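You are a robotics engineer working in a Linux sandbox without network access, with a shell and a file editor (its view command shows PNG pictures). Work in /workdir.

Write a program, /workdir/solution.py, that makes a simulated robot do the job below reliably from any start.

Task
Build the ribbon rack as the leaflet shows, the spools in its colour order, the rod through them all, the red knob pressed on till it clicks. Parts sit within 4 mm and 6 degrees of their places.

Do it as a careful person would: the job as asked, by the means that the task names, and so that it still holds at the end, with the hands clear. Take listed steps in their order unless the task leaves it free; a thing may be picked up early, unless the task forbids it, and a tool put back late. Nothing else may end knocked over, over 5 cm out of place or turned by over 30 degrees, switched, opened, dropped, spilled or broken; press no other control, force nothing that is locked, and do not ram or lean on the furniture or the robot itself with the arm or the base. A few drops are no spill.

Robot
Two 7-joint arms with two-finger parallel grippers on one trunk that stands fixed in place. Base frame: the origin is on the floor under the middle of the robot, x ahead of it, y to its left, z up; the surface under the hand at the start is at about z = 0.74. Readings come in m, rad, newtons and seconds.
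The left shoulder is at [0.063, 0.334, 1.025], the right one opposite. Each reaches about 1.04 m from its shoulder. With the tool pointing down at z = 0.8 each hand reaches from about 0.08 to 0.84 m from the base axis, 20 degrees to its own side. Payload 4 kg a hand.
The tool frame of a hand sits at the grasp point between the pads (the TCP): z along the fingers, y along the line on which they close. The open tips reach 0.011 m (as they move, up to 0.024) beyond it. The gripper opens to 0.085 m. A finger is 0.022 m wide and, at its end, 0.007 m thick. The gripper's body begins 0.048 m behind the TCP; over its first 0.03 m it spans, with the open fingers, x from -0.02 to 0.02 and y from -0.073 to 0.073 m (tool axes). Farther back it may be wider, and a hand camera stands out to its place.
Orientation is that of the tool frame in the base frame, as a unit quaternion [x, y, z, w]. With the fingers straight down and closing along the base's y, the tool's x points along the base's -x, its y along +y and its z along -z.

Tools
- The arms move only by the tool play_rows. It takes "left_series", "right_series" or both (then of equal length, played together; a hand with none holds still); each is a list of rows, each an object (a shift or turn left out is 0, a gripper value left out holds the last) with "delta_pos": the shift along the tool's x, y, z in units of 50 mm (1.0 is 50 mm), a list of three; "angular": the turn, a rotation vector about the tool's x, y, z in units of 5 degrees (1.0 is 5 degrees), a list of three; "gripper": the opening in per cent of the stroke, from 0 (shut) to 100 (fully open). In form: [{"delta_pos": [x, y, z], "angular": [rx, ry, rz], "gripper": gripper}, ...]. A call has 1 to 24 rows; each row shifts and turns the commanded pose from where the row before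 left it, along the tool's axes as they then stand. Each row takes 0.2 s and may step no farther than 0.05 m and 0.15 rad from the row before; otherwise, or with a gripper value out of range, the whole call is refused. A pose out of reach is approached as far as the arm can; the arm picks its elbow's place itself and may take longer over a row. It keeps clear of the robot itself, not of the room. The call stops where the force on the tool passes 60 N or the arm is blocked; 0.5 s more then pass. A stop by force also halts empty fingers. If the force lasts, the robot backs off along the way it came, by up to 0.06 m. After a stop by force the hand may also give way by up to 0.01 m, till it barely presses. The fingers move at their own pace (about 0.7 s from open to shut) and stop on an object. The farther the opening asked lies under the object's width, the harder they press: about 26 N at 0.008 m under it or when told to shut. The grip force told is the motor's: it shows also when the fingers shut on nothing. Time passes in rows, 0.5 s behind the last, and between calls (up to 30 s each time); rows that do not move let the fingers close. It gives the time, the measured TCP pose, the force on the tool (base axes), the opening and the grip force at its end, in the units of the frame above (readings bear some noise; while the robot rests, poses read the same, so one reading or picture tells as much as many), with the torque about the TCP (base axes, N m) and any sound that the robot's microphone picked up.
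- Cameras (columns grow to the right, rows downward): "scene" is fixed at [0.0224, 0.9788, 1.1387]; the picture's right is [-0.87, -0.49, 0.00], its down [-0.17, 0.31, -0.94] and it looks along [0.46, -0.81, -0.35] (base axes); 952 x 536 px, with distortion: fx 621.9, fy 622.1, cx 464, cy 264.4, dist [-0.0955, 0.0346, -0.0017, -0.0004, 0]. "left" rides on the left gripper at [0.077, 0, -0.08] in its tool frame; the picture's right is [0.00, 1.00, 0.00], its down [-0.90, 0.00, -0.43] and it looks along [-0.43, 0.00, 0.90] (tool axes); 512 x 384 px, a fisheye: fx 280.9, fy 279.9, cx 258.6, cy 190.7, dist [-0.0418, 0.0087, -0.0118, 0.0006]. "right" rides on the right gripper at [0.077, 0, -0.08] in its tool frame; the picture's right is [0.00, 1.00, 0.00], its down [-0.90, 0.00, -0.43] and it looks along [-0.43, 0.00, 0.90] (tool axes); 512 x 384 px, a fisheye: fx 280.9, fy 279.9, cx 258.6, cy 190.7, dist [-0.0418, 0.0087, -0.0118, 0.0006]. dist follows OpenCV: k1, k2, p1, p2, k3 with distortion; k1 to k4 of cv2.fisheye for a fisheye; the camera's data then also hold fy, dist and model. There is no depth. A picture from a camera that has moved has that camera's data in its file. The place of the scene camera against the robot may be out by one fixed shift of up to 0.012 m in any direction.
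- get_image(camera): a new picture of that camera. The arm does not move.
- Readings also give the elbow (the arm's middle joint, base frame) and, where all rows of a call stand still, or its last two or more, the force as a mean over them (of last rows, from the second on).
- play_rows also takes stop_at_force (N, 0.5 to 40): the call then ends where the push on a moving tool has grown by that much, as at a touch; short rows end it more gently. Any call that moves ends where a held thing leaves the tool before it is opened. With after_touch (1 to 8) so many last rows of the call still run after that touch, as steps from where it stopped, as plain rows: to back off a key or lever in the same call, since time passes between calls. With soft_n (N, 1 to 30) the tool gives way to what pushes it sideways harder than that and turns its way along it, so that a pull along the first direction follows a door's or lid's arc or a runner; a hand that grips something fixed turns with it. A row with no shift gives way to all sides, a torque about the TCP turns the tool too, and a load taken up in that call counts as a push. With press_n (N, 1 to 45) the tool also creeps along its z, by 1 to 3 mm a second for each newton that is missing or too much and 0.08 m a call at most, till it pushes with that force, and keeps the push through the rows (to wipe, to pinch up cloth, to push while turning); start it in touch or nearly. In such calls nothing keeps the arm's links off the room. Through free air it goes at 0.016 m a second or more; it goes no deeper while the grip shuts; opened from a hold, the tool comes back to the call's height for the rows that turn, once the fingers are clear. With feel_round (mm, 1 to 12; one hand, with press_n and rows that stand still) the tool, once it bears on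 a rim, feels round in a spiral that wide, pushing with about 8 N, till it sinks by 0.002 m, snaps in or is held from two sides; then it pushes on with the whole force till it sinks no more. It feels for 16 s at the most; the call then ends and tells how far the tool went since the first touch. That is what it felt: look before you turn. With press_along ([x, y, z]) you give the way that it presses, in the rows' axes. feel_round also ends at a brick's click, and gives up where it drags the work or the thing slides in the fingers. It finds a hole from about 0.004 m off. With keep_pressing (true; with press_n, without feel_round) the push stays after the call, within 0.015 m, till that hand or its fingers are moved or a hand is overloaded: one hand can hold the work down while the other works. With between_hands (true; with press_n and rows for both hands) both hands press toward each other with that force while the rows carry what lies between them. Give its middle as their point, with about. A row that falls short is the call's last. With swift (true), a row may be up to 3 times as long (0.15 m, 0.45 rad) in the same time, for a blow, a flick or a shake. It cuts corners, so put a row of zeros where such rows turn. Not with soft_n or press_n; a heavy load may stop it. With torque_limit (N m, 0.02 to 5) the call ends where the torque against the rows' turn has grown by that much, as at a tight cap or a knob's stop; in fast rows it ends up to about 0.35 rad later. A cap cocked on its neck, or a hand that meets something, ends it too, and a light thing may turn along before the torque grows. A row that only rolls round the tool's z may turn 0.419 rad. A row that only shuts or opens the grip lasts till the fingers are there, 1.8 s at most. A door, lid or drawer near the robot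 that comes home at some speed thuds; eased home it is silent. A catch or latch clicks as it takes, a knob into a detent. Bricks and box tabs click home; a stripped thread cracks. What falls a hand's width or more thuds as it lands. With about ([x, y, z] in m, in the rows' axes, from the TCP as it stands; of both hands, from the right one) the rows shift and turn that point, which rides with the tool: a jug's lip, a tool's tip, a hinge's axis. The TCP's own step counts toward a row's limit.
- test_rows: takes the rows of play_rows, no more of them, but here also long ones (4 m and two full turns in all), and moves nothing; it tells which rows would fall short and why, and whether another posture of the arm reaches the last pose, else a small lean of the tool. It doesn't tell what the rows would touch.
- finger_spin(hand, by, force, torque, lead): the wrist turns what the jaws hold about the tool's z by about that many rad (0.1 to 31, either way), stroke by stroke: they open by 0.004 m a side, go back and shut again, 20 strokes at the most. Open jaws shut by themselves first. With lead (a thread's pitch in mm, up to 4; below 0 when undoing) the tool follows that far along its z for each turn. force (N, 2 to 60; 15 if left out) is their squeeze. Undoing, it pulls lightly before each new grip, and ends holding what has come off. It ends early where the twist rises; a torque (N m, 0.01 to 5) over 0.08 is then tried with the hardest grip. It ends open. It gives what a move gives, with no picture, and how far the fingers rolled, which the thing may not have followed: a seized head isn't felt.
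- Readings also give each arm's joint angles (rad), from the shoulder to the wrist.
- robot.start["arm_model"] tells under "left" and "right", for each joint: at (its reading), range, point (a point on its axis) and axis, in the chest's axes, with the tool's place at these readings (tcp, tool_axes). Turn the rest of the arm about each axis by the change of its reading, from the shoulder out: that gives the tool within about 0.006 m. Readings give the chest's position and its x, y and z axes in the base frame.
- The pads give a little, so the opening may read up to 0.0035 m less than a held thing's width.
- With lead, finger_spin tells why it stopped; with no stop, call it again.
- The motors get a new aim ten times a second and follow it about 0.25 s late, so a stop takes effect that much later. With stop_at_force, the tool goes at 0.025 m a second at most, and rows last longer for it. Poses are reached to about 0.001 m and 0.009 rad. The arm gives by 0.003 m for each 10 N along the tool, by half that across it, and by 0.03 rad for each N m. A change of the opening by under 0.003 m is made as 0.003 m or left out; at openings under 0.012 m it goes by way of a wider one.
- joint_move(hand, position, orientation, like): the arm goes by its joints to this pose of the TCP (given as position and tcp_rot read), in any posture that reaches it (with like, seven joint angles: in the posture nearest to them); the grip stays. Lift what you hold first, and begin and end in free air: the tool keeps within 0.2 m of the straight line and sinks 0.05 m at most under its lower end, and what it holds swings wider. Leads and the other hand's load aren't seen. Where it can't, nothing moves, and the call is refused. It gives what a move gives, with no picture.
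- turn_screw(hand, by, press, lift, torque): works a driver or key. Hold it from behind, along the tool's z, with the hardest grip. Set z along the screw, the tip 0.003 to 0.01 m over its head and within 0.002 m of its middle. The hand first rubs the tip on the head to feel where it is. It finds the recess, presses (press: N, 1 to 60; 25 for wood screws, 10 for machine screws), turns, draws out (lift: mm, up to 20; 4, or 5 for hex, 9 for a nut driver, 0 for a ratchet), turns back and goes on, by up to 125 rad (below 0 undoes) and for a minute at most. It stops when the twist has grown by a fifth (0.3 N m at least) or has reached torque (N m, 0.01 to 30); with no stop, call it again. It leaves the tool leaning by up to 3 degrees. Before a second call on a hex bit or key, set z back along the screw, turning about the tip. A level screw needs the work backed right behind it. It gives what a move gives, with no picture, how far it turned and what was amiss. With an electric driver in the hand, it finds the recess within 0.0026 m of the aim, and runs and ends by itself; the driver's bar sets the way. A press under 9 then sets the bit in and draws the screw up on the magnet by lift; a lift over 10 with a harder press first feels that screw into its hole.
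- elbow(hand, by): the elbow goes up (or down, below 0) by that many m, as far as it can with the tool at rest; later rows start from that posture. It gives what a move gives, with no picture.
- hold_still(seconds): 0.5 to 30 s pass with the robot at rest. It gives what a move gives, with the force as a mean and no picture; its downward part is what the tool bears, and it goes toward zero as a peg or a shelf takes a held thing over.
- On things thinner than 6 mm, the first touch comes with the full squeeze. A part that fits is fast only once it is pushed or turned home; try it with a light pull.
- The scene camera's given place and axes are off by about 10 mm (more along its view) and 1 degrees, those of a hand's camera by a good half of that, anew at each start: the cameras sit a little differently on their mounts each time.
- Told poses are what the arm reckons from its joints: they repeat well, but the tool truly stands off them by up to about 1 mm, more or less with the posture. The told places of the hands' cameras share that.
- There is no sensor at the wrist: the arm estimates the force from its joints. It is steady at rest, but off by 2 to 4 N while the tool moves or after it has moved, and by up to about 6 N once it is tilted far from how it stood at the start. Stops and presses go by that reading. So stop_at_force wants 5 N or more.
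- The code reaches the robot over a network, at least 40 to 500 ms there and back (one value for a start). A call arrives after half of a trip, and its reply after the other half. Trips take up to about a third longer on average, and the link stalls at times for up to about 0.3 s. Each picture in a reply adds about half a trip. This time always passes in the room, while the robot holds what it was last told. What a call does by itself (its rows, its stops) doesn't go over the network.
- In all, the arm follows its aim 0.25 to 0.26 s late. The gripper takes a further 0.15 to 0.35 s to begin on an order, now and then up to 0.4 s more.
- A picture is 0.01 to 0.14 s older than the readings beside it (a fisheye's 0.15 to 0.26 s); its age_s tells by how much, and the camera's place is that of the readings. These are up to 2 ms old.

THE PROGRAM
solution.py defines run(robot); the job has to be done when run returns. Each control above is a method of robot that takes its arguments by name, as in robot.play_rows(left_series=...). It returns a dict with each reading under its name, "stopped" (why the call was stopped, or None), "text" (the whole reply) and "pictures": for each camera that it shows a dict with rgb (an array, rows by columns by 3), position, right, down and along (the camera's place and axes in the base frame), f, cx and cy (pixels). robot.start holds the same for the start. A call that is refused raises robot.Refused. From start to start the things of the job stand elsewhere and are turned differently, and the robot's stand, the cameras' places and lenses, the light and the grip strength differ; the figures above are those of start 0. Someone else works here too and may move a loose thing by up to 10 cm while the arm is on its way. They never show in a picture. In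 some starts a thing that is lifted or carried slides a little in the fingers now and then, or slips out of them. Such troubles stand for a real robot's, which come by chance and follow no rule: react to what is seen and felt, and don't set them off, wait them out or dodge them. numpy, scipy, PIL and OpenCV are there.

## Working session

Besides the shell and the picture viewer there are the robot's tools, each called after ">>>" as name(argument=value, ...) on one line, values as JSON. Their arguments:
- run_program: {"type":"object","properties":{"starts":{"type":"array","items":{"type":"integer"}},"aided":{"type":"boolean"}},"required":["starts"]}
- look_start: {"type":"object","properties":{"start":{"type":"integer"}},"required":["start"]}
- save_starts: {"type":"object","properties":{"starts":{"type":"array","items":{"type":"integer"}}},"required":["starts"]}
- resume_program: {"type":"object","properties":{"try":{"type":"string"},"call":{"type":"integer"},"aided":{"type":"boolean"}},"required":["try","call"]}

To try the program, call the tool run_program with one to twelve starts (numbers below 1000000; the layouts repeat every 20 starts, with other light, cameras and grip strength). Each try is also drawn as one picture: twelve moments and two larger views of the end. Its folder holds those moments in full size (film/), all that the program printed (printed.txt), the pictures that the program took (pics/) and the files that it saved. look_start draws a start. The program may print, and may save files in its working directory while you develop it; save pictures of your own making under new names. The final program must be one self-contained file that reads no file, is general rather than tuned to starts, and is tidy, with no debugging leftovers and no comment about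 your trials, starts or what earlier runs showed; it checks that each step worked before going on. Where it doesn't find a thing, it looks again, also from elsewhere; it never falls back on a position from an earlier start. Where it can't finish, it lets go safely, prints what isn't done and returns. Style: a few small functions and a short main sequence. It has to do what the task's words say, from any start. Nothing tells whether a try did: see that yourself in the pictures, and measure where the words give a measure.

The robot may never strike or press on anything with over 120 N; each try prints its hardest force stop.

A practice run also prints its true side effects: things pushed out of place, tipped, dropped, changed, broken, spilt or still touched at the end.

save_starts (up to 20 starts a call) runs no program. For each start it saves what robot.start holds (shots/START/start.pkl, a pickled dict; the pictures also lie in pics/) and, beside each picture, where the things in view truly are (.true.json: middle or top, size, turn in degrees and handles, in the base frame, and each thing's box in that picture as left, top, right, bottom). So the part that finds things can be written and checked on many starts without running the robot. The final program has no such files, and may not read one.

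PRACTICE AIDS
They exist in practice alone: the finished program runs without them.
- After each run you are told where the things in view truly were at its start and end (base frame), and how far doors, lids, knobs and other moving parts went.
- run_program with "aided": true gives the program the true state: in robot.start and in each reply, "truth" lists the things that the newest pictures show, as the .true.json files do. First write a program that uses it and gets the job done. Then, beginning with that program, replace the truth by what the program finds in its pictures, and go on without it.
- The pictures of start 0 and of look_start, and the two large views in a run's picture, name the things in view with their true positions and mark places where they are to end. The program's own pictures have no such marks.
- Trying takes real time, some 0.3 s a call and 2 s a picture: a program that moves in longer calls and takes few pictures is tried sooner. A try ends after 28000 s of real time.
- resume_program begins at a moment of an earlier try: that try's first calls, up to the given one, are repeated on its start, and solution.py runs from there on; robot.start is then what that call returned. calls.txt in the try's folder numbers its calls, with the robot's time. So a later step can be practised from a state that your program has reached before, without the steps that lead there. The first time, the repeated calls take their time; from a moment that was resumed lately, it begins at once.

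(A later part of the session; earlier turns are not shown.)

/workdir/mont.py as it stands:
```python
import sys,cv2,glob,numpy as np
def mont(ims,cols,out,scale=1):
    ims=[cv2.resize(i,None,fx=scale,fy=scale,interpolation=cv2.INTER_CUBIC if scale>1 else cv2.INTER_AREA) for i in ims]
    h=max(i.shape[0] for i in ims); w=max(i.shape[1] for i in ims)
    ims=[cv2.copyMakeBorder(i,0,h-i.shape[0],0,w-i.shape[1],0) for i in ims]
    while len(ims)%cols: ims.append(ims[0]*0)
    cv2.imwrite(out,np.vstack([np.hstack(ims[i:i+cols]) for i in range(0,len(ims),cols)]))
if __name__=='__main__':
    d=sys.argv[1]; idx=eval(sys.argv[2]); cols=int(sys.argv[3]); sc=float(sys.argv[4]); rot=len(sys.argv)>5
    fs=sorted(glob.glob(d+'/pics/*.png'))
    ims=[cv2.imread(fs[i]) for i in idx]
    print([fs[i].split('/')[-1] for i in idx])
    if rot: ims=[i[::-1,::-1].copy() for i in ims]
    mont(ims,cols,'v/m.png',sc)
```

```bash
cd /workdir && cat src/f_fetch.py src/g_steps.py
```

```text
# ---------------------------------------------------------------- getting hold of a part

def offering(hand):
    """The pose in which a hand holds a part out for the other one."""
    return shift(430, 30, TABLE + 180) @ turn(x=-60 * hand.sign) @ pointing_down((0, 0, 0), 180)


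def ready(hand, part, grasp):
    return hand is part.hand and any(grasp is hold for hold in part.kind.holds)


def can_offer(hand, part, grasp):
    return hand is not part.hand and (offering(hand) @ np.linalg.inv(grasp.pose))[2, 2] > 0.7


def strain(hand, tool, width, slack, obstacles):
    """How awkward it is for the hand to close its fingers by this slack at this pose."""
    if slant(tool) > 50 or not hand.reaches(tool) or not hand.reaches(hand.cruising(tool @ shift(z=-75))):
        return np.inf
    shape, pose = whole_hand(width + slack), tool @ shift(z=fingertip(width) - fingertip(width + slack) - 3)
    room = [clearance(shape, pose, *thing) for thing in obstacles] + [carry(pose, shape.corners)[:, 2].min() - TABLE]
    return slant(tool) + abs(hand.twist(tool)) / 20 + 6 * np.clip(3 - np.array(room), 0, 25).sum()


def choose_grasp(bench, part):
    """The easiest way to take the part: ready to fit, else to be handed over, else to be laid down elsewhere."""
    obstacles = bench.things(part) + [(LEAFLET, bench.first_base)] + [holder for other in bench.kit for holder in other.holder]
    helper, options = bench.bearer(part), []
    if helper:
        obstacles.append((whole_hand(round(helper.width)), helper.pose))
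    for hand, grasp in itertools.product(bench.hands, part.kind.holds + part.kind.lifts):
        if ready(hand, part, grasp):
            detour = min(70, strain(hand, bench.base @ part.place @ grasp.pose, grasp.width, 0, []))
        else:
            detour = np.inf if helper else 80 if can_offer(hand, part, grasp) else 130
        for twin, slack in itertools.product(part.kind.twins, (16, 7)) if detour < np.inf else ():
            tool = part.pose @ twin @ grasp.pose
            cost = detour - slack + strain(hand, tool, grasp.width, slack, obstacles)
            cost += 25 * sum(np.linalg.norm(offset(tool, miss)) < 20 for miss in part.misses)
            options.append((cost, hand, part.pose @ twin, grasp, slack))
    cost, hand, part.pose, grasp, slack = min(options, key=lambda option: option[0])
    log('grasp', part.name, cost, hand.side, ready(hand, part, grasp), slack, *stance(part.pose @ grasp.pose), grasp.pose[:3, 3])
    if cost == np.inf:
        part.lose(part.pose)
        raise Trouble("it is out of reach")
    return hand, grasp, slack


def sight(bench, hand, part):
    """Corrects the part's pose by one more picture, unless that shows too little of it."""
    pose, share, in_sight = refine([hand.look()], part.shape, part.pose, bench.things(part) + part.holder, FLAT, (12, 8, 5, 3, 2))
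    log('pick', part.name, share, in_sight, offset(part.pose, pose)[[0, 1, 2, 5]], pose)
    if in_sight < 50:
        return
    if share < 0.5:
        part.lose(part.pose)
        raise Trouble("it is not where it was")
    part.pose = pose


def take(bench, part):
    """Takes the part from where it lies, or from the other hand."""
    helper = bench.bearer(part)
    hand, grasp, slack = choose_grasp(bench, part)
    if not helper:
        bench.park(bench.other(hand), part.pose[:3, 3])
    hand.travel(part.pose @ grasp.pose @ shift(z=-75))
    sight(bench, hand, part)
    hand.move(part.pose @ grasp.pose @ shift(z=-45), grasp.width + slack)
    try:
        sight(bench, hand, part)
        short = hand.close_on(part.pose @ grasp.pose, grasp.width)
    except Trouble:
        part.misses.append(hand.aim @ shift(z=55))
        part.lose(part.last if part.pose is None else part.pose)
        hand.slide(-30 * hand.aim[:3, 2])
        raise
    if helper:
        helper.let_go()
        bench.park(helper)
    hand.load, part.grasp, part.grip = part, grasp, shift(z=short) @ np.linalg.inv(grasp.pose)
    if short > 5:
        part.lose(part.pose)


def offer(bench, hand):
    """Turns the held part upright for the other hand."""
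    part, pose = hand.load, offering(hand)
    bench.park(part.hand, pose[:3, 3])
    hand.travel(pointing_down(pose[:3, 3], 180))
    hand.move(pose)
    part.pose = bench.where(part)


def lay_down(bench, hand):
    """Sets the held part on the table in front of the rack, where both hands reach it."""
    part = hand.load
    for each in (bench.other(hand), hand):
        bench.park(each)
    poses = [shift(*bench.base[:2, 3] - (140, 0), TABLE - carry(rest, part.shape.corners)[:, 2].min()) @ rest @ twin
             for rest in part.kind.rests for twin in part.kind.twins]
    tool = min((pose @ np.linalg.inv(part.grip) for pose in poses), key=lambda t: slant(t) + abs(hand.twist(t)) / 10)
    hand.travel(tool)
    hand.feel(tool[:3, 3] - hand.position)
    part.lose(bench.where(part))
    hand.let_go()


def fetch(bench, part):
    """Gets the part into the hand that is to fit it, held the right way."""
    for _ in range(6):
        hand = bench.bearer(part)
        if not hand:
            if part.pose is None:
                find(bench, part)
            if part is bench.knob:
                find_bore(bench, part)
            take(bench, part)
        elif part.pose is not None and ready(hand, part, part.grasp):
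            return
        elif part.pose is not None and can_offer(hand, part, part.grasp):
            offer(bench, hand)
            take(bench, part)
        else:
            lay_down(bench, hand)
    raise Trouble("it cannot be taken the right way")


# ---------------------------------------------------------------- the steps

def tool_for(bench, part, away):
    return bench.base @ shift(*away) @ part.place @ np.linalg.inv(part.grip)


def convey(bench, part, away):
    """Carries the held part to so far from its place."""
    bench.unthread(part.hand)
    part.hand.travel(tool_for(bench, part, away))
    part.hand.move(tool_for(bench, part, away))


def measure(bench, part, *lookouts):
    """Finds how the part sits in the fingers. Returns where the rack stands in the same pictures."""
    hand, helper = part.hand, bench.other(part.hand)
    views = [helper.look_from(bench.base @ lookout) for lookout in lookouts] + [hand.look()]
    ends = [end for end in bench.ends if end.done]
    around, tool, count, fits = bench.things(part, BASE, *ends), hand.pose, len(views), []
    spread = [3, 0.6, 3, 0.3, 4, 1, *FLAT] + [0.7, 0.7, 0.5] * len(lookouts) + [0, 0, 0]

    def model(grip, x):
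        base = nudged(bench.base, x[6:])
        pieces = [(part.shape, tool @ nudge(x) @ grip), (BASE, base)] + [(END, base @ end.place) for end in ends]
        return [(view, shift(*x[12 + 3 * k:15 + 3 * k]) @ view.camera, *piece, pieces[:i] + pieces[i + 1:] + around + view.gripper)
                for i, piece in enumerate(pieces) for k, view in enumerate(views)]

    for slid, swung in itertools.product((0, 10, 20, 28), (0, -10, 10)):
        grip = shift(z=slid) @ turn(y=swung) @ part.grip
        x, matched, expected = fit(functools.partial(model, grip), spread, (12, 8, 5, 3, 2, 2))
        share = matched[:count].sum() / max(expected[:count].sum(), 20) - 0.1 * bool(fits)
        fits.append((share, nudge(x) @ grip, x[6:12], matched[count:].sum() > 0.5 * expected[count:].sum() - 20))
        log('measure' if len(fits) == 1 else '   hang', part.name, x[:6], x[[6, 7, 11]], matched, expected, offset(part.grasp.pose @ fits[-1][1], np.eye(4)))
        if share > 0.65:
            break
    share, grip, moved, base_seen = max(fits, key=lambda found: found[0])
    if share < 0.45:
        part.lose(bench.where(part))
        raise Trouble("it has shifted in the fingers")
    part.grip = grip
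    if not base_seen or np.linalg.norm(moved[:3]) > 5:
        raise Trouble("the base is not where it was")
    return level(nudged(bench.base, moved))


def bring(bench, part, away, point=(0, 0, 0)):
    """Shifts the held part till this point of it lies so far from its place."""
    hand = part.hand
    hand.settle(hand.position + carry(bench.base @ shift(*away) @ part.place, point) - carry(bench.where(part), point))


def lower(bench, part, clear, seated):
    """Lowers the part into its place by feel, lining it up once more at the height where it just clears the rack."""
    hand = part.hand
    if hand.feel((clear - bench.astray(part)[2]) * UP):
        raise Trouble("it touched too early")
    bring(bench, part, (0, 0, clear))
    hand.feel(-(clear + 3) * UP)
    log('down', part.name, bench.astray(part))
    if bench.astray(part)[2] > seated:
        hand.play([hand.aim] * 2, press_n=8, feel_round=3)
        log('felt round', part.name, bench.astray(part))
    if bench.astray(part)[2] > seated:
        raise Trouble("it did not go in")
    part.done = True
    hand.let_go()


def seat_end(bench, end):
    convey(bench, end, (0, 150 - end.place[1, 3], 45))
    bench.base = measure(bench, end, pointing_down((-20, -50, 150), 180))
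    bench.park(bench.right, (bench.base @ end.place)[:3, 3])
    end.hand.move(tool_for(bench, end, (0, 0, 55)))
    end.hand.align(tool_for(bench, end, (-22, 0, 40)), (0.4, 0.4, 0.3))
    if sight_base(bench, end.hand.look()) > 3:
        raise Trouble("the base is not where it was")
    bring(bench, end, (0, 0, 40))
    lower(bench, end, clear=16, seated=7.5)


def seat_spool(bench, spool):
    convey(bench, spool, (0, 0, 70))
    measure(bench, spool)
    spool.hand.align(tool_for(bench, spool, (0, 0, 70)), (1, 1, 1))
    lower(bench, spool, clear=25, seated=6)


def seat_bar(bench, bar):
    convey(bench, bar, (0, 0, 65))
    bench.base = measure(bench, bar, pointing_down((bar.place[0, 3] - 50, -170, 150), 180))
    bar.hand.align(tool_for(bench, bar, (0, 0, 45)), (0.3, 1, 0.15))
    lower(bench, bar, clear=26, seated=3.5)


def thread_rod(bench, rod):
    """Pushes the rod through in stages, while the other hand watches that the rack is not dragged along."""
    hand = rod.hand
    convey(bench, rod, (0, 250, 20))
    bench.base = measure(bench, rod, pointing_down((75, 70, 110), 160), pointing_down((-50, 70, 120), 160))
    view = overlook(bench, bench.right)
    hand.align(tool_for(bench, rod, (0, 240, 0)), (0.2, 2, 0.2))
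    bring(bench, rod, (0, 224, 0), (0, -121, 0))
    sight_base(bench, view)
    for y in (204, 180, 150, 120, 90, 60, 35, 14, 0):
        hand.feel(bench.base[:3, :3] @ ((0, y, 1.5 - y / 150) - bench.astray(rod)[:3]))
        log('rod', bool(hand.readings['stopped']), bench.astray(rod))
        if sight_base(bench, bench.right.look()) > 5 or bench.astray(rod)[1] > y + 4:
            raise Trouble("it does not go through")
    rod.done = True
    hand.let_go()


def squeeze(bench, anchor, step):
    """Moves the knob one step along the rod, whose head is held where it is. Returns the force between the hands."""
    along = bench.base[:3, 1]
    bench.right.slide(step * along)
    bench.left.slide((anchor - bench.left.position) @ along * along)
    return (bench.left.force - bench.right.force) @ along / 2


def snap_on(bench, knob):
    """Presses the knob on till it clicks, and tries it with a light pull."""
    bench.base = measure(bench, knob)
    knob.hand.align(tool_for(bench, knob, (0, -30, 0)), (1, 1, 1))
    bring(bench, knob, (0, -22, 0), (0, 12, 0))
    anchor, clicked, force = bench.left.position, False, 0
    knob.hand.feel(21 * bench.base[:3, 1])
    for _ in range(25):
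        if clicked or force > 32 or bench.astray(knob)[1] > 8:
            break
        force = squeeze(bench, anchor, 2)
        clicked = any(hand.heard_click for hand in bench.hands)
    log('pressed', clicked, force, bench.astray(knob), bench.where(knob))
    for _ in range(25):
        force = squeeze(bench, anchor, -3)
        log('   pull', force, bench.astray(knob)[1], (bench.left.position - anchor)[1])
        if bench.astray(knob)[1] < -12:
            break
        if clicked and force < -5:
            return squeeze(bench, anchor, 3)
    raise Trouble("it did not click on")


def press_knob(bench, knob):
    convey(bench, knob, (0, -32, 0))
    head = tool_for(bench, bench.rod, (0, 0, 0))
    bench.left.travel(head @ shift(z=-75))
    bench.left.move(head @ shift(z=-45), 42)
    bench.left.close_on(head, bench.rod.grasp.width)
    try:
        snap_on(bench, knob)
    finally:
        bench.left.let_go()
    knob.done = True
    knob.hand.let_go()


STEPS = {"end": seat_end, "spool": seat_spool, "bar": seat_bar, "rod": thread_rod, "knob": press_knob}


def fit_part(bench, part):
    inspect(bench, bench.other(part.hand) if part.hand.load else part.hand)
    if part.pose is None and not bench.bearer(part):
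        find(bench, part)
    if part in bench.to_do()[:1] or bench.bearer(part):
        fetch(bench, part)
        STEPS[part.name.split()[-1]](bench, part)
        inspect(bench, part.hand)


def persist(step, *arguments, tries=6):
    for left in reversed(range(tries)):
        try:
            return step(*arguments)
        except Trouble as trouble:
            log('TROUBLE', step.__name__, getattr(arguments[-1], 'name', ''), trouble, 'TRUTH')
            if not left:
                raise


def prepare(bench):
    for hand in bench.hands:
        persist(hand.unwind, (490, 80 + 290 * hand.sign, TABLE + 320))
    for hand in bench.hands:
        persist(calibrate, bench, hand)
    bench.first_base = shift(*bench.base[:3, 3])
    for part in bench.kit:
        part.last = shift(-35, 300 * part.hand.sign) @ bench.base


def clear_hands(bench):
    for hand in bench.hands:
        if hand.load:
            lay_down(bench, hand)
        bench.park(hand)


def run(robot):
    bench = Bench(robot)
    try:
        prepare(bench)
        for _ in range(2 * len(bench.parts)):
            if bench.to_do():
                persist(fit_part, bench, bench.to_do()[0])
    except Trouble as trouble:
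        print("Stopped:", trouble)
    with contextlib.suppress(Trouble):
        persist(clear_hands, bench)
    if bench.to_do():
        print("Not fitted:", ", ".join(part.name for part in bench.to_do()))
    log('VERDICT', *[hand.look() and '' for hand in bench.hands])
```

```bash
cd /workdir && cat build.sh dev.py drops.py st.sh ed.py
```

```text
cd /workdir; cat src/[a-z]_*.py > core.py; echo "def log(*a): pass" >> core.py
[ "$1" = dev ] && cat src/[a-z]_*.py $2 dev.py > solution.py
[ "$1" = final ] && cat src/[a-z]_*.py | grep -v '^ *log(' > solution.py
exit 0


# ---- DEV ONLY
import pickle as _pk, traceback as _tb
_S = {'truth': [], 'n': 0, 'shots': [], 'last': {}, 'f': None, 'first': [], 'heard': []}
def _fmt(a):
    if isinstance(a, np.ndarray) and a.shape == (4, 4):
        s = '<%.1f %.1f %.1f h%.2f>' % (*a[:3, 3], heading(a))
        T = [t for t in _S['truth'] if 'board' not in t['name']]
        if T:
            t = min(T, key=lambda t: np.linalg.norm(np.array(t['centre']) * 1000 - a[:3, 3]))
            s += '{%s %s y%s t%s}' % (t['name'][:9], [round(c * 1000) for c in t['centre']], t['yaw'], t['tilt'])
        return s
    if isinstance(a, np.ndarray): return '[' + ' '.join('%g' % v for v in np.round(a.astype(float), 2).ravel()) + ']'
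    if isinstance(a, (float, np.floating)): return '%.2f' % a
    return str(a)
def _short(t): return '%s %s y%s t%s' % (t['name'].replace('ribbon ', '')[:11], [round(c * 1000) for c in t['centre']], t['yaw'], t['tilt'])
def _changes():
    """things that are neither where first seen nor on the rack"""
    out = []
    for t in _S['truth']:
        if not any(f['name'] == t['name'] and np.linalg.norm(np.subtract(f['centre'], t['centre'])) < 0.006 for f in _S['first']):
            if 'base' in t['name'] or not _err(t) < 3.5: out.append(_short(t))
    return '; '.join(out)
def _err(t):
    b = _S.get('base')
    if b is None: return 999
    B = shift(*np.array(b['centre'][:2]) * 1000, 754) @ turn(z=wrap(b['yaw'] + 90, 180))
    p = carry(np.linalg.inv(B), np.array(t['centre']) * 1000); n = t['name']
    G = {'rack end': [(0, 96, 26), (0, -96, 26)], 'guide bar': [(49, 0, 19), (-49, 0, 19)], 'spool rod': [(0, 4.5, 29.5)], 'red end knob': [(0, -114.5, 29.5)]}
    G.update({c + ' ribbon spool': [(0, 72.5 - 29 * i, 29.5)] for i, c in enumerate(ORDER)})
    return min([np.linalg.norm(p - g) for g in G.get(n, [])] + [999])
def log(*a):
    a = ['|' + _changes() if isinstance(x, str) and x == 'TRUTH' else x for x in a]
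    if isinstance(a[0], str) and a[0] == 'VERDICT':
        a += [_S['last']['clock'], _S['heard']] + ['%s:%.1f' % (t['name'][:3], _err(t)) for t in _S['truth'] if _err(t) < 999] + ['|' + _changes()]
    _S['f'].write('#%d p%d ' % (_S['n'], len(_S['shots']) - 1) + ' '.join(_fmt(x) for x in a) + '\n'); _S['f'].flush()
def _note(r):
    if r.get('truth'):
        _S['truth'] = r['truth']; known = {f['name'] for f in _S['first']}
        _S['first'] += [t for t in r['truth'] if t['name'] not in known]
        _S['base'] = next((t for t in r['truth'] if 'base' in t['name']), _S.get('base'))
class _Proxy:
    def __init__(s, r):
        s.r = r; s.start = r.start; s.Refused = r.Refused; _S['last'].update(r.start); s.c = open('trace.txt', 'w'); _note(r.start)
    def __getattr__(s, name):
        def call(**k):
            r = getattr(s.r, name)(**k); _S['n'] += 1
            _note(r)
            _S['heard'] += [l[7:] + str(_S['n']) for l in r['text'].split('\n') if l.startswith('heard')]
            if name == 'get_image':
                _S['shots'].append((k['camera'], r, dict(_S['last'], pictures=None, arm_model=None)))
                s.c.write('%d picture p%d %s\n' % (_S['n'], len(_S['shots']) - 1, k['camera']))
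            else:
                _S['last'].update(r); h = k.get('hand') or ('left' if 'left_series' in k else 'right')
                extra = [l for l in r['text'].split('\n') if not l.startswith(('clock', 'left_', 'right_', 'chest', 'left joints', 'right joints'))]
                s.c.write('%d t%s %s %s %s F%s w%s %s %s\n' % (_S['n'], r['clock'], h[0], _fmt(np.array(r[h + '_position']) * 1000), r[h + '_tcp_rot'], r[h + '_contact_force'], r[h + '_grip_width'], {a: b for a, b in k.items() if 'series' not in a} or '', extra or ''))
            s.c.flush(); return r
        return call
_run = run
def run(robot):
    _S['f'] = open('log.txt', 'w')
    try: _run(_Proxy(robot))
    except Exception: log(_tb.format_exc()); print('CRASH')
    finally: _pk.dump(_S['shots'], open('shots.pkl', 'wb'))


_convey, _D = convey, {}
def convey(bench, part, away):
    hand = part.hand
    if not _D:
        rng = np.random.default_rng(int(np.asarray(hand.robot.start['pictures']['left']['rgb'], np.int64).sum()))
        P = {'end': .4, 'spool': .15, 'bar': .5, 'rod': .6, 'knob': .7}
        _D.update({p.name: rng.uniform(-0.15, 1) if rng.random() < P[p.name.split()[-1]] else None for p in bench.parts})
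    u, _D[part.name] = _D[part.name], None
    if u is not None:
        if u < 0:
            hand.slide((hand.cruising(hand.pose)[2, 3] - hand.position[2]) * (1 + u / 0.2) * UP)
        else:
            hand.rise()
            way = hand.cruising(tool_for(bench, part, away))[:3, 3] - hand.position
            n = max(2, int(np.linalg.norm(way) / 25) + 1); k = int(u * n)
            rows = [{'delta_pos': (way / n @ hand.aim[:3, :3] / 50).tolist()} for _ in range(min(n, k + 3))]
            rows[k]['gripper'] = (part.grasp.width + 8) / 0.85
            hand.readings.update(hand.robot.play_rows(**{hand.side + '_series': rows}))
            hand.aim = hand.pose
        part.lose(hand.pose @ part.grip)
        hand.grip(part.grasp.width + 8)
        hand.look()
        raise Trouble('FORCED DROP %.2f' % u)
    _convey(bench, part, away)
for d in runs/$1*; do echo "== $d"; grep -a -e TROUBLE -e 'GAVE UP' -e VERDICT -e Error -e 'felt round' -e ' |' $2 $d/log.txt | grep -a -v doubt | cut -c1-${W:-260}; done
def sub(f,a,b):
    s=open(f).read(); assert s.count(a)==1,(f,a,s.count(a)); open(f,'w').write(s.replace(a,b))
A,B,C,D,E,F,G=['src/%s.py'%n for n in 'a_geometry b_parts c_vision d_hand e_task f_fetch g_steps'.split()]
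```

```bash
cd /workdir && grep -a -v -e hang -e cand -e check -e doubt runs/020_start40/log.txt | sed -n '/^#300/,$p' | cut -c1-220 | head -60
```

```text
#300 p75 TROUBLE fit_part far bar FORCED DROP 0.05 |guide bar [411, 468, 748] y-85.0 t90
#302 p76 base 0.99 171 [0.32 0.15 0.13] <427.9 183.7 754.0 h-6.64>{ribbon ra [429, 185, 754] y-97.0 t0}
#310 p80 identify far bar 0.94 <411.8 466.1 749.6 h-175.14>{guide bar [411, 468, 748] y-85.0 t90} [0.08 -1 -0]
#310 p80    stored? 0.22 <411.3 468.6 757.0 h-174.80>{guide bar [411, 468, 748] y-85.0 t90}
#310 p80 grasp far bar 163.91 right False 16 [20.92 -6.98 0] 96.46 [-16.12 -51.07 -4.32]
#313 p81 pick far bar 0.92 202 [0.07 0.96 -0.66 -0.05] <411.1 467.0 749.6 h5.30>{guide bar [411, 468, 748] y-85.0 t90}
#315 p82 pick far bar 0.88 183 [0.08 3.19 -0.66 0.01] <410.1 470.1 749.6 h5.20>{guide bar [411, 468, 748] y-85.0 t90}
#318 p82 gripped right 38.10 [-1.94 -1.63 -15.21 -0.05 0.02 -0.22]
#321 p82 TROUBLE fit_part far bar the fingers did not close on it |guide bar [411, 461, 748] y-85.0 t90; guide bar [341, 484, 757] y-87.0 t0; spool rod [293, 481, 764] y-177.0 t90; rack parts  [405, 487, 750] y-87.0 t0
#324 p83 base 0.99 170 [-0.03 -0.09 -0.01] <427.8 183.6 753.9 h-6.65>{ribbon ra [429, 185, 754] y-97.0 t0}
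#332 p87 TROUBLE? moved near bar |guide bar [411, 461, 748] y-85.0 t90; guide bar [341, 484, 757] y-87.0 t0; spool rod [293, 481, 764] y-177.0 t90; rack parts  [405, 487, 750] y-87.0 t0
#332 p87 identify far bar 0.96 <410.8 459.9 749.5 h-175.52>{guide bar [411, 461, 748] y-85.0 t90} [0.08 -1 0]
#332 p87    stored? 0.23 <411.1 459.9 757.0 h-175.38>{guide bar [411, 461, 748] y-85.0 t90}
#332 p87 identify near bar 0.77 <340.2 482.2 758.4 h3.10>{guide bar [341, 484, 757] y-87.0 t0} [-0.05 1 -0]
#332 p87    stored? 0.94 <340.7 482.5 757.0 h3.00>{guide bar [341, 484, 757] y-87.0 t0}
#332 p87 grasp far bar 134.61 left False 16 [0.06 -2.01 0] 94.49 [17.75 72 0]
#334 p88 pick far bar 0.96 313 [0.02 0.59 -0.69 -0.01] <410.2 459.2 749.5 h-175.72>{guide bar [411, 461, 748] y-85.0 t90}
#336 p89 pick far bar 0.92 293 [0.02 -0.64 -0.44 0] <409.7 459.8 749.5 h-175.60>{guide bar [411, 461, 748] y-85.0 t90}
#339 p89 gripped left 37.60 [0.14 -0.13 -12.83 0.35 -0.08 0.43]
#342 p89 TROUBLE fit_part far bar the fingers did not close on it |guide bar [411, 461, 748] y-85.0 t90; guide bar [341, 484, 757] y-87.0 t0; spool rod [293, 481, 764] y-177.0 t90; rack parts  [405, 487, 750] y-87.0 t0
#344 p90 base 1.00 170 [-0.5 -0.03 -0.11] <427.3 183.7 753.9 h-6.77>{ribbon ra [429, 185, 754] y-97.0 t0}
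#352 p94 identify far bar 0.96 <411.0 459.8 749.7 h-175.57>{guide bar [411, 461, 748] y-85.0 t90} [0.08 -1 -0]
#352 p94    stored? 0.23 <411.1 459.8 757.0 h-175.41>{guide bar [411, 461, 748] y-85.0 t90}
#352 p94 grasp far bar 139.33 left False 16 [0.21 -2.45 0] -85.57 [17.75 72 0]
#354 p95 pick far bar 0.99 214 [-0.01 -0.28 0.28 -0.01] <411.3 460.1 749.7 h-175.86>{guide bar [411, 461, 748] y-85.0 t90}
#356 p96 pick far bar 0.95 199 [-0.01 -0.16 0.12 0] <411.4 460.2 749.7 h-175.82>{guide bar [411, 461, 748] y-85.0 t90}
#360 p96 gripped left 37.60 [-0.36 0.46 -12.75 0.03 -0.11 0.05]
#363 p96 TROUBLE fit_part far bar the fingers did not close on it |guide bar [411, 461, 748] y-85.0 t90; guide bar [341, 484, 757] y-87.0 t0; spool rod [293, 481, 764] y-177.0 t90; rack parts  [405, 487, 750] y-87.0 t0
#365 p97 base 1.00 171 [0.2 -0.07 0.07] <427.5 183.6 753.9 h-6.70>{ribbon ra [429, 185, 754] y-97.0 t0}
#373 p101 identify far bar 0.96 <411.0 459.6 749.6 h-175.54>{guide bar [411, 461, 748] y-85.0 t90} [0.08 -1 -0]
#373 p101    stored? 0.24 <411.1 460.6 757.0 h-175.49>{guide bar [411, 461, 748] y-85.0 t90}
#373 p101 grasp far bar 156.90 right False 16 [20.08 -0.22 0] -85.22 [16.68 78.07 0]
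#376 p102 pick far bar 0.99 250 [0.03 -1.16 -1.02 0] <409.9 460.7 749.6 h-175.40>{guide bar [411, 461, 748] y-85.0 t90}
#378 p103 pick far bar 0.97 228 [-0 0.25 0.07 0] <410.0 460.4 749.6 h-175.34>{guide bar [411, 461, 748] y-85.0 t90}
#383 p103 TROUBLE fit_part far bar stopped in row 2 (right hand): the held thing left the tool; the commanded pose is now the measured one |guide bar [416, 466, 748] y-83.0 t90
#387 p104 base 0.99 170 [-0.04 0.21 -0.01] <427.5 183.8 753.9 h-6.71>{ribbon ra [429, 185, 754] y-97.0 t0}
#393 p107 identify far bar 0.97 <417.0 464.4 750.1 h-173.47>{guide bar [416, 466, 748] y-83.0 t90} [0.11 -0.99 0.01]
#393 p107    stored? 0.23 <417.5 458.8 757.0 h-174.37>{guide bar [416, 466, 748] y-83.0 t90}
#393 p107 grasp far bar 143.33 left False 7 [-0.12 -2.95 0] 96.54 [17.75 72 0]
#395 p108 pick far bar 0.92 319 [0.06 -0.81 -1.15 -0.01] <415.7 465.1 750.1 h-173.62>{guide bar [416, 466, 748] y-83.0 t90}
#397 p109 pick far bar 0.92 318 [0.03 -0.32 -0.49 -0] <415.2 465.3 750.1 h-173.66>{guide bar [416, 466, 748] y-83.0 t90}
#404 p109 gripped left 0.00 [0.34 0.12 -6.81 0.05 0.12 0.02]
#407 p109 TROUBLE fit_part far bar the fingers did not close on it |guide bar [415, 466, 748] y-83.0 t90
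#410 p111 VERDICT   722.10 ['thud298'] rac:0.8 gui:278.3 rac:0.8 gui:298.9 pin:1.4 ora:0.6 yel:1.6 gre:0.7 blu:1.8 pur:1.4 spo:325.2 red:174.0 |guide bar [415, 466, 748] y-83.0 t90
```

```bash
cd /workdir && grep -a -v -e hang -e cand -e check -e doubt runs/020_start44/log.txt | sed -n '/^#377/,$p' | cut -c1-220 | head -40; sed -n '404,420p' runs/020_start44/trace.txt | cut -c1-330
```

```text
#377 p91 TROUBLE fit_part near bar FORCED DROP 0.98 |guide bar [422, 91, 765] y-79.0 t0
#379 p92 base 0.82 170 [-0.38 -0.03 -0.19] <476.5 64.3 754.0 h1.47>{ribbon ra [477, 65, 754] y-88.0 t0}
#388 p96 identify near bar 0.95 <422.6 91.3 764.8 h10.66>{guide bar [422, 91, 765] y-79.0 t0} [-0.18 0.98 0]
#388 p96    stored? 0.48 <420.6 87.1 757.0 h11.32>{guide bar [422, 91, 765] y-79.0 t0}
#388 p96 grasp near bar 3.35 left True 16 [0.57 -1.96 0] -79.35 [0 16 20.99]
#391 p97 pick near bar 0.82 394 [-0.33 0.08 0.01 0.07] <422.3 91.3 764.8 h10.72>{guide bar [422, 91, 765] y-79.0 t0}
#393 p98 pick near bar 0.82 397 [0.22 -0.16 -0.01 0.03] <422.5 91.2 764.8 h10.75>{guide bar [422, 91, 765] y-79.0 t0}
#397 p98 gripped left 4.80 [0.03 0.31 -0.28 -0.26 -0.09 0.36]
#403 p100 measure near bar [-0.55 0.31 -3.59 0.04 0.91 0.09] [0.49 0.4 0.02] [65 242 9 86 20 0 0 20] [88 275 9 86 25 0 0 28] [-0.27 0.16 -3.47 -0.91 -0.04 0.09]
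#407 p100 down near bar [0.24 -0.31 4.05 0.42 -0.28 -0.12]
#408 p100 felt round near bar [4.64 0.62 3.71 -0.14 -0.35 0.37]
#408 p100 TROUBLE fit_part near bar it did not go in |
#412 p101 base 0.98 177 [3.48 -0.17 -0.17] <480.5 64.6 754.0 h1.32>{ribbon ra [481, 65, 754] y-89.0 t0}
#417 p102 TROUBLE fit_part near bar the left hand did not get where it should |guide bar [446, 145, 885] y-109.0 t6
#421 p103 base 0.98 173 [0.74 0.25 -0.25] <481.2 64.9 754.0 h1.06>{ribbon ra [481, 65, 754] y-89.0 t0}
#426 p104 TROUBLE fit_part near bar the left hand did not get where it should |guide bar [446, 148, 885] y-110.0 t6
#430 p105 base 0.96 170 [-0.94 -0.27 0.29] <480.3 64.6 754.0 h1.35>{ribbon ra [481, 65, 754] y-89.0 t0}
#435 p106 TROUBLE fit_part near bar the left hand did not get where it should |guide bar [445, 145, 882] y-109.0 t4
#439 p107 base 0.97 172 [-0.42 0.12 -0.03] <479.9 64.7 754.0 h1.32>{ribbon ra [481, 65, 754] y-89.0 t0}
#444 p108 TROUBLE fit_part near bar the left hand did not get where it should |guide bar [446, 146, 882] y-109.0 t4
#455 p110 VERDICT   813.30 ['thud375'] rac:1.3 gui:0.1 rac:1.3 gui:94.6 pin:0.8 ora:1.0 yel:2.0 gre:0.8 blu:1.0 pur:2.3 spo:314.7 red:198.1 |guide bar [340, 64, 751] y90.0 t0
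404 t696.0 l [426.9 79.9 834.7] [0.698, 0.716, -0.004, 0.006] F[-0.9, 0.4, 0.1] w0.0048  
405 t698.4 l [427.4 79 816.5] [0.699, 0.715, -0.004, 0.006] F[-0.3, 1.0, -0.7] w0.0048 {'stop_at_force': 7.0} 
406 t699.3 l [427.1 80.1 816.4] [0.698, 0.716, -0.004, 0.006] F[-1.2, 0.2, 0.6] w0.0048  
407 t702.5 l [427.5 79.5 794.4] [0.698, 0.716, -0.001, 0.005] F[-1.7, 1.0, 0.8] w0.0048 {'stop_at_force': 7.0} ["stopped in row 12 (left hand): the force on the tool changed by as much as was asked; the commanded pose now lies on the row's line, as far along as the tool got"]
408 t719.9 l [431.7 80.7 793.9] [0.695, 0.719, -0.004, 0.009] F[-0.2, 2.2, 5.7] w0.0053 {'press_n': 8, 'feel_round': 3} ['the left tool went since the first touch: [0.0038, 0.0008, 0.0001]']
409 t721.5 l [430.3 79.5 865.2] [0.698, 0.716, -0.005, 0.009] F[-0.3, 1.0, -0.7] w0.0048  
410 t724.8 l [491.3 359.4 990.2] [1.0, -0.002, 0.0, -0.002] F[0.4, -0.7, -1.0] w0.0048  
411 t726.3 r [429.3 -31.3 903.5] [1.0, 0.014, -0.002, -0.002] F[1.5, -2.6, 0.5] w0.0852  
412 picture p101 right
413 t731.7 r [409.4 63.7 904.8] [0.7, 0.714, -0.001, -0.001] F[-0.1, -1.6, 0.9] w0.0852  
414 picture p102 right
415 t735.2 l [450.9 162.7 904.7] [0.813, 0.579, -0.032, 0.053] F[-1.3, 39.3, 10.7] w0.0048  ['left hand out of reach, approached as far as the arm can: row 11 (row 11: the arm would meet the other arm; short by 0.024 m and 0.122 rad)']
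416 t736.2 l [451 162.7 904.8] [0.813, 0.579, -0.033, 0.053] F[-1.2, 39.2, 10.7] w0.0048  ['left hand out of reach, approached as far as the arm can: row 1 (row 1: the arm would meet the other arm; short by 0.023 m and 0.087 rad)']
417 t737.1 l [451 162.7 904.9] [0.813, 0.579, -0.033, 0.053] F[-1.1, 39.3, 10.8] w0.0048  ['left hand out of reach, approached as far as the arm can: row 1 (row 1: the arm would meet the other arm; short by 0.023 m and 0.087 rad)']
418 t739.9 l [487.7 332.6 1003.8] [0.998, -0.009, -0.002, -0.054] F[-1.4, 1.3, -1.7] w0.0048  
419 t741.0 l [490.4 359.7 989.6] [1.0, -0.001, 0.001, -0.001] F[-1.9, 1.3, -0.8] w0.0048  
420 t744.2 r [433 -31.7 903.7] [1.0, 0.013, -0.002, -0.004] F[0.5, 0.4, 0.6] w0.0852  
```

```bash
cd /workdir && grep -a -h -e 'measure .* bar' -e 'down .* bar' runs/018*/log.txt runs/020*/log.txt | cut -c1-200 | awk '{$1="";$2="";print}' | head -90
```

```text
  measure far bar [0.8 0.31 -1 0.06 -2.72 0.04] [-0.09 0.1 -0.03] [189 108 144 6 0 45 18 44] [224 135 146 6 4 65 23 70] [-0.11 1.18 -1.13 -0.28 -0.07 -0.02]
  down far bar [0.69 -0.14 1.56 0.37 -0.01 0.11]
  measure near bar [0.83 -0.03 0.2 -0.02 -2.24 -0.05] [-0.01 -0.11 -0.03] [197 141 84 127 0 44 21 17] [223 157 84 130 2 58 27 42] [-0.07 0.04 -0.17 -0.21 0.02 -0.08]
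  down near bar [-0.23 -0.05 1.2 0.29 0.06 -0.14]
  measure far bar [-0.34 0.02 0.59 0.1 0.34 -0.01] [0.51 -1.85 -0.25] [251 110 139 6 15 29 14 44] [265 145 142 6 15 47 23 61] [-0.25 0.21 -1.73 0.06 -0.18 -0]
  down far bar [0.23 0.34 2.09 -0.14 -0.06 0.07]
  measure near bar [1.17 -0.11 3.76 0.04 0.16 0.03] [1.22 -0.42 -0.01] [242 132 83 136 1 42 18 47] [257 162 83 136 2 52 27 76] [-0.21 0.92 0.52 0.08 -0.16 0.15]
  down near bar [0.22 -0.31 -0.15 -0.16 0.07 0.09]
  measure far bar [0.34 -0.23 2.18 -0.08 -0.27 0.01] [-0.11 1.11 -0.13] [224 124 145 6 7 35 21 49] [258 154 147 6 7 50 27 62] [-0.52 -2.59 -0.06 -0.35 0.21 0.18]
  down far bar [0.06 -0.33 0.92 0.27 0.03 -0.18]
  measure near bar [0.3 -0.13 3.23 -0.08 0.46 0] [-0.62 -1 -0.25] [242 158 83 136 0 48 21 33] [268 169 83 136 1 62 28 49] [-0.42 -0.92 -0.14 -0.13 0.22 0.24]
  down near bar [0.56 -0.24 0.91 0.3 -0.06 0.02]
  measure far bar [-0.73 0.18 -0.72 0.04 0.31 0.04] [-0.8 -0.63 -0.24] [52 105 144 6 0 45 16 51] [56 151 144 6 2 52 23 68] [-0.47 0.7 -0.21 -0.02 -0.02 0.16]
  down far bar [-0.43 -0.48 1.13 0.1 0.11 0.07]
  measure near bar [-0.35 0.16 0.11 -0.03 0.74 0.02] [1.33 -0.72 0.24] [55 127 40 136 13 36 15 47] [57 159 40 136 16 51 17 73] [-0.01 -0.17 0.18 -0.44 0.02 0.26]
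  down near bar [0.22 -0.19 0.41 0.27 -0.02 0.08]
  measure far bar [0.29 0.68 -0.08 0.15 -0.75 0.01] [0.01 -0.15 -0.18] [239 100 146 6 10 31 13 43] [252 131 147 6 11 45 24 64] [-0.37 0.75 -0.96 -0.02 -0.29 0.23]
  down far bar [0.58 -0.12 1.66 0.12 0.06 0.19]
  measure near bar [0.5 -0.06 2.85 -0.05 -0.71 0.06] [-0.53 0.48 0.01] [183 126 81 134 0 33 20 27] [198 138 83 136 2 57 26 63] [0.39 -0.07 -0.12 -0.3 -0.01 0.07]
  down near bar [0.13 0.03 0.6 0.11 0.32 0]
  measure far bar [-1.18 0.53 -1.83 0.07 0.3 0.03] [-0.92 0.55 -0.3] [95 137 150 6 1 33 12 50] [129 161 150 6 2 42 28 62] [-0.74 1.45 -1.24 -0.03 -0.06 0.12]
  down far bar [0.12 -0.13 1.23 -0.13 0.08 -0.04]
  measure near bar [-0.89 -0.21 -1.72 -0.01 0.06 0.1] [-1.81 -0.44 -0.26] [92 155 85 132 5 45 19 33] [124 166 85 132 5 59 23 45] [-0.15 0.79 -0.83 -0.21 0.03 -0]
  down near bar [-0.39 -0.38 1.03 -0.01 0.09 0.21]
  measure far bar [1.62 -0.1 1.7 -0.02 0.69 -0.03] [-0.09 0.46 -0.17] [253 119 142 4 2 33 16 39] [271 155 142 6 2 50 18 60] [-0.15 -1.61 -0.86 -1.03 0.12 0.08]
  down far bar [-0.1 -0.44 1.6 0.39 -0.3 -0.03]
  measure near bar [0.56 -0.07 1.67 -0.09 -0.13 0.01] [1.17 0.82 0.18] [229 147 81 136 0 39 12 49] [238 165 82 136 0 44 15 78] [-0.48 0.44 -1 -0.32 0.17 0.04]
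  down near bar [0.54 -0.12 1.78 0.15 -0.17 -0.04]
  measure far bar [-1 -0.36 0.9 0.03 -0.1 -0.04] [-0.48 0.21 -0.12] [172 120 144 6 16 24 17 46] [181 160 146 6 17 50 24 66] [-0.46 2.13 -1.82 -0.1 0.01 0.26]
  down far bar [0.55 -0.49 1.49 0.02 0.07 0.02]
  measure near bar [0.33 0.71 0.63 0.11 0.18 -0.13] [-0.11 0.15 -0.06] [158 162 85 136 5 50 20 33] [171 174 85 136 7 58 27 53] [-1.06 0.66 -1.12 -0.43 -0.09 0.11]
  down near bar [0.42 0.02 1.58 0.04 -0.18 -0.11]
  measure far bar [-0.65 -0.48 1.83 0.07 1.91 -0.01] [0.71 -0.03 -0.23] [171 129 144 5 15 33 18 44] [181 143 144 6 15 53 25 64] [0.27 0.75 -0.73 -0.35 -0.06 0.13]
  down far bar [-0.49 -0.56 0.98 0.35 0.06 -0.02]
  measure near bar [-0.19 -0.05 1.59 -0.03 1.51 0.02] [0.73 0.69 0.11] [172 153 85 133 0 34 17 22] [179 158 85 136 0 45 27 51] [-0.07 1.29 -0.9 -0.72 0.03 0.04]
  down near bar [0.4 0.23 1.47 0.31 -0.01 -0.1]
  measure far bar [0.27 -0.64 0.28 0.03 1.08 0.03] [-0.15 -0.19 -0.03] [67 105 65 146 26 25 28 15] [87 114 65 148 58 25 52 17] [0.66 -0.66 0.28 -1.08 -0.03 0.03]
  down far bar [0.82 -0.02 2.41 0.6 -0.01 0.12]
  measure near bar [1.18 -0.37 -0.09 0 1.31 0.09] [0.93 -0.69 -0.15] [77 109 8 91 18 7 0 13] [86 123 8 91 31 8 0 22] [0.4 -1.65 0.46 -1.31 -0 0.09]
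  down near bar [0.13 0.11 2.47 0.34 -0.07 0.11]
  measure far bar [-1.06 0.81 -1.77 -0.02 0.6 0.09] [0.17 -0.51 0.04] [60 183 65 141 41 1 29 21] [90 196 65 144 58 1 53 28] [-0.79 0.82 -1.8 -0.6 0.02 0.09]
  down far bar [0.31 -0.67 2.56 0.2 0.23 -0.04]
  measure near bar [-1.43 0.54 -2.27 -0.02 0.83 0.07] [0.21 -0.07 -0.18] [78 191 8 82 21 0 0 19] [87 213 8 82 30 1 0 25] [-0.53 1.09 -2.85 -0.83 0.02 0.07]
  down near bar [0.77 -1.08 3.83 0.02 0.17 0.1]
  measure far bar [0.75 0.49 -1.74 0.02 0.08 0.03] [-0.1 -0.73 -0.14] [32 156 59 144 46 22 21 17] [46 171 59 147 59 23 53 26] [-0.48 -0.78 -2.06 -0.08 -0.02 0.03]
  down far bar [0.34 -0.15 2.39 0.08 -0.14 -0.17]
  measure near bar [1.86 0.04 -2.19 0.04 -0.31 -0.05] [0.48 0.63 0.02] [103 142 9 84 25 8 0 19] [106 169 9 85 28 8 0 29] [-0.04 -1.73 -2.97 0.31 -0.04 -0.05]
  down near bar [0.66 -0.04 2.23 0.33 -0.29 -0.13]
  measure far bar [-0.66 0.24 -0.81 0.07 3.84 0.05] [-0.21 -0.07 -0.04] [54 255 65 143 39 16 25 18] [88 281 65 146 57 17 53 23] [-0.2 -0.77 -0.16 -3.84 -0.07 0.05]
  down far bar [0.78 0.19 3.92 0.34 -0.42 0.07]
  measure near bar [-0.55 0.31 -3.59 0.04 0.91 0.09] [0.49 0.4 0.02] [65 242 9 86 20 0 0 20] [88 275 9 86 25 0 0 28] [-0.27 0.16 -3.47 -0.91 -0.04 0.09]
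  down near bar [0.24 -0.31 4.05 0.42 -0.28 -0.12]
  measure far bar [-1.2 1.19 -0.77 0.01 1 0.05] [-0.42 0.3 0.01] [50 200 61 146 38 17 17 22] [88 218 61 147 57 18 48 25] [-1.17 0.83 -1.32 -1 -0.01 0.05]
  down far bar [1.25 -0.42 1.99 0.52 -0.17 -0.03]
  measure near bar [-0.53 1.29 -3.49 -0.02 1.17 0.09] [0.57 0.39 -0.09] [82 190 7 85 21 3 0 15] [86 217 9 85 28 4 0 25] [-1.27 0.03 -3.25 -1.17 0.02 0.09]
  down near bar [0.56 -0.62 3.45 0.6 0.05 0.08]
  measure far bar [-0.74 -0.27 -0.91 0.01 1.63 0.25] [-1.9 0.19 -0.04] [30 280 55 150 32 13 27 27] [61 288 58 151 59 13 47 28] [0.34 0.12 -0.75 -1.63 -0.01 0.25]
  down far bar [0.48 0.26 1.87 0.32 0.07 0.24]
  measure near bar [-0.58 -0.3 -1.08 0.03 0.57 0.23] [-0.93 -0.25 0.14] [70 273 8 85 21 6 0 17] [84 283 8 85 29 6 0 24] [0.37 0.37 -0.52 -0.57 -0.03 0.23]
  down near bar [0.21 -0.08 1.47 0.18 -0.24 0.13]
```

```bash
cd /workdir && cat pv.py dbg.py && python pv.py 020_start44 "[98,99,100,101]" 2 1.6
```

```text
# pv.py RUN "idx list" cols scale : montage of the program's own shots (p-index)
import sys,pickle,cv2,numpy as np
from mont import mont
import glob
run=glob.glob('runs/%s*'%sys.argv[1])[0]
S=pickle.load(open(run+'/shots.pkl','rb'))
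ims=[]
for i in eval(sys.argv[2]):
    h,r,l=S[i]; im=np.asarray(r['pictures'][h]['rgb'],np.uint8)[...,::-1].copy()
    cv2.putText(im,'p%d %s'%(i,h[0]),(4,16),0,0.55,(0,0,255),2); ims.append(im)
mont(ims,int(sys.argv[3]),'v/m.png',float(sys.argv[4]))
from core import *
import pickle
from mont import mont
np.set_printoptions(precision=2,suppress=True,linewidth=170)
def draw(view,items,camera=None,scale=3,crop=None,others=()):
    camera=view.camera if camera is None else camera
    im=cv2.resize(np.clip(view.rgb[...,::-1],0,255).astype(np.uint8),None,fx=scale,fy=scale,interpolation=cv2.INTER_CUBIC)
    for shape,pose in items:
        P,px,n,cs=outline(view,camera,shape,pose,[o for o in others if o[0] is not shape])
        for u,v in px: cv2.circle(im,(int(round((u+.5)*scale-.5)),int(round((v+.5)*scale-.5))),1,(0,255,0),-1)
    if crop: im=im[crop[1]*scale:crop[3]*scale,crop[0]*scale:crop[2]*scale]
    return im
def toolpose(l,h):
    T=shift(*np.array(l[h+'_position'])*1000);T[:3,:3]=Rotation.from_quat(l[h+'_tcp_rot']).as_matrix();return T
def mk(shot,c=np.eye(4)):
    h,r,l=shot; return View(r['pictures'][h],c,toolpose(l,h),l[h+'_grip_width']*1000)
def rect(view,pose,axes,ur,vr,w=0.0,s=6,grid=10):
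    """picture laid on a plane of the pose's frame; axes e.g. (1,2): u along y, v along z"""
    u,v=np.meshgrid(np.arange(ur[0],ur[1],1/s),np.arange(vr[1],vr[0],-1/s))
    P=np.zeros(u.shape+(3,))+w; P[...,axes[0]]=u; P[...,axes[1]]=v
    im=cv2.remap(view.rgb,*view.pixels(carry(pose,P)).astype(np.float32).transpose(2,0,1),cv2.INTER_CUBIC)
    im=np.ascontiguousarray(np.clip(255*(im.clip(0,255)/255)**0.7,0,255).astype(np.uint8)[...,::-1])
    for a in range(int(np.ceil(ur[0]/grid))*grid,ur[1],grid):
        for b in range(int(np.ceil(vr[0]/grid))*grid,vr[1],grid): cv2.circle(im,(int((a-ur[0])*s),int((vr[1]-b)*s)),1,(255,255,0),-1)
        cv2.putText(im,str(a),(int((a-ur[0])*s)-8,12),0,0.4,(0,0,255),1)
    for b in range(int(np.ceil(vr[0]/grid))*grid,vr[1],grid): cv2.putText(im,str(b),(0,int((vr[1]-b)*s)+4),0,0.4,(0,0,255),1)
    return im
def load(run):
    import glob
    return pickle.load(open(glob.glob('runs/%s'%run)[0]+'/shots.pkl','rb'))
def show(v,shape,pose,others=(),scale=5,reach=3,pad=12):
    P,px,n,cs=outline(v,v.camera,shape,pose,list(others)+v.gripper)
    im=cv2.resize(np.clip(255*(v.rgb[...,::-1]/255)**0.7,0,255).astype(np.uint8),None,fx=scale,fy=scale,interpolation=cv2.INTER_CUBIC)
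    if len(P):
        w,g=find_edges(v,px,n,cs,reach)
        for (u,w_),c in [(p,(0,255,0)) for p in px]+[(p,(0,0,255)) for p in (px+w[:,None]*n)[g]]:
            cv2.circle(im,(int(round((u+.5)*scale-.5)),int(round((w_+.5)*scale-.5))),1,c,-1)
    q=v.pixels(carry(pose,shape.corners)); lo=np.clip(q.min(0)-pad,0,[490,360]).astype(int)*scale; hi=np.maximum(q.max(0)+pad,20).astype(int)*scale
    return im[lo[1]:hi[1],lo[0]:hi[0]]
def corr(run):
    import re
    out={}
    for l in open('runs/%s/log.txt'%run):
        m=re.search(r'calib (\w+) \[([^\]]*)\]',l)
        if m: out[m.group(1)]=nudge([float(a) for a in m.group(2).split()])
    return out
def entries(run,pat):
    import re
    for l in open('runs/%s/log.txt'%run):
        if pat in l:
            m=re.search(r'<([-\d.]+) ([-\d.]+) ([-\d.]+) h([-\d.]+)>',l); a=[float(x) for x in m.groups()] if m else [0]*4
            yield int(l.split()[1][1:]),shift(*a[:3])@turn(z=a[3]),l
class Run:
    def __init__(s,run): s.S=load(run); s.C=corr(run); s.run=run
    def v(s,i): return mk(s.S[i],s.C.get(s.S[i][0],np.eye(4)))
    def e(s,pat): return list(entries(s.run,pat))
    def truth(s,i): return s.S[i][1].get('truth')
```

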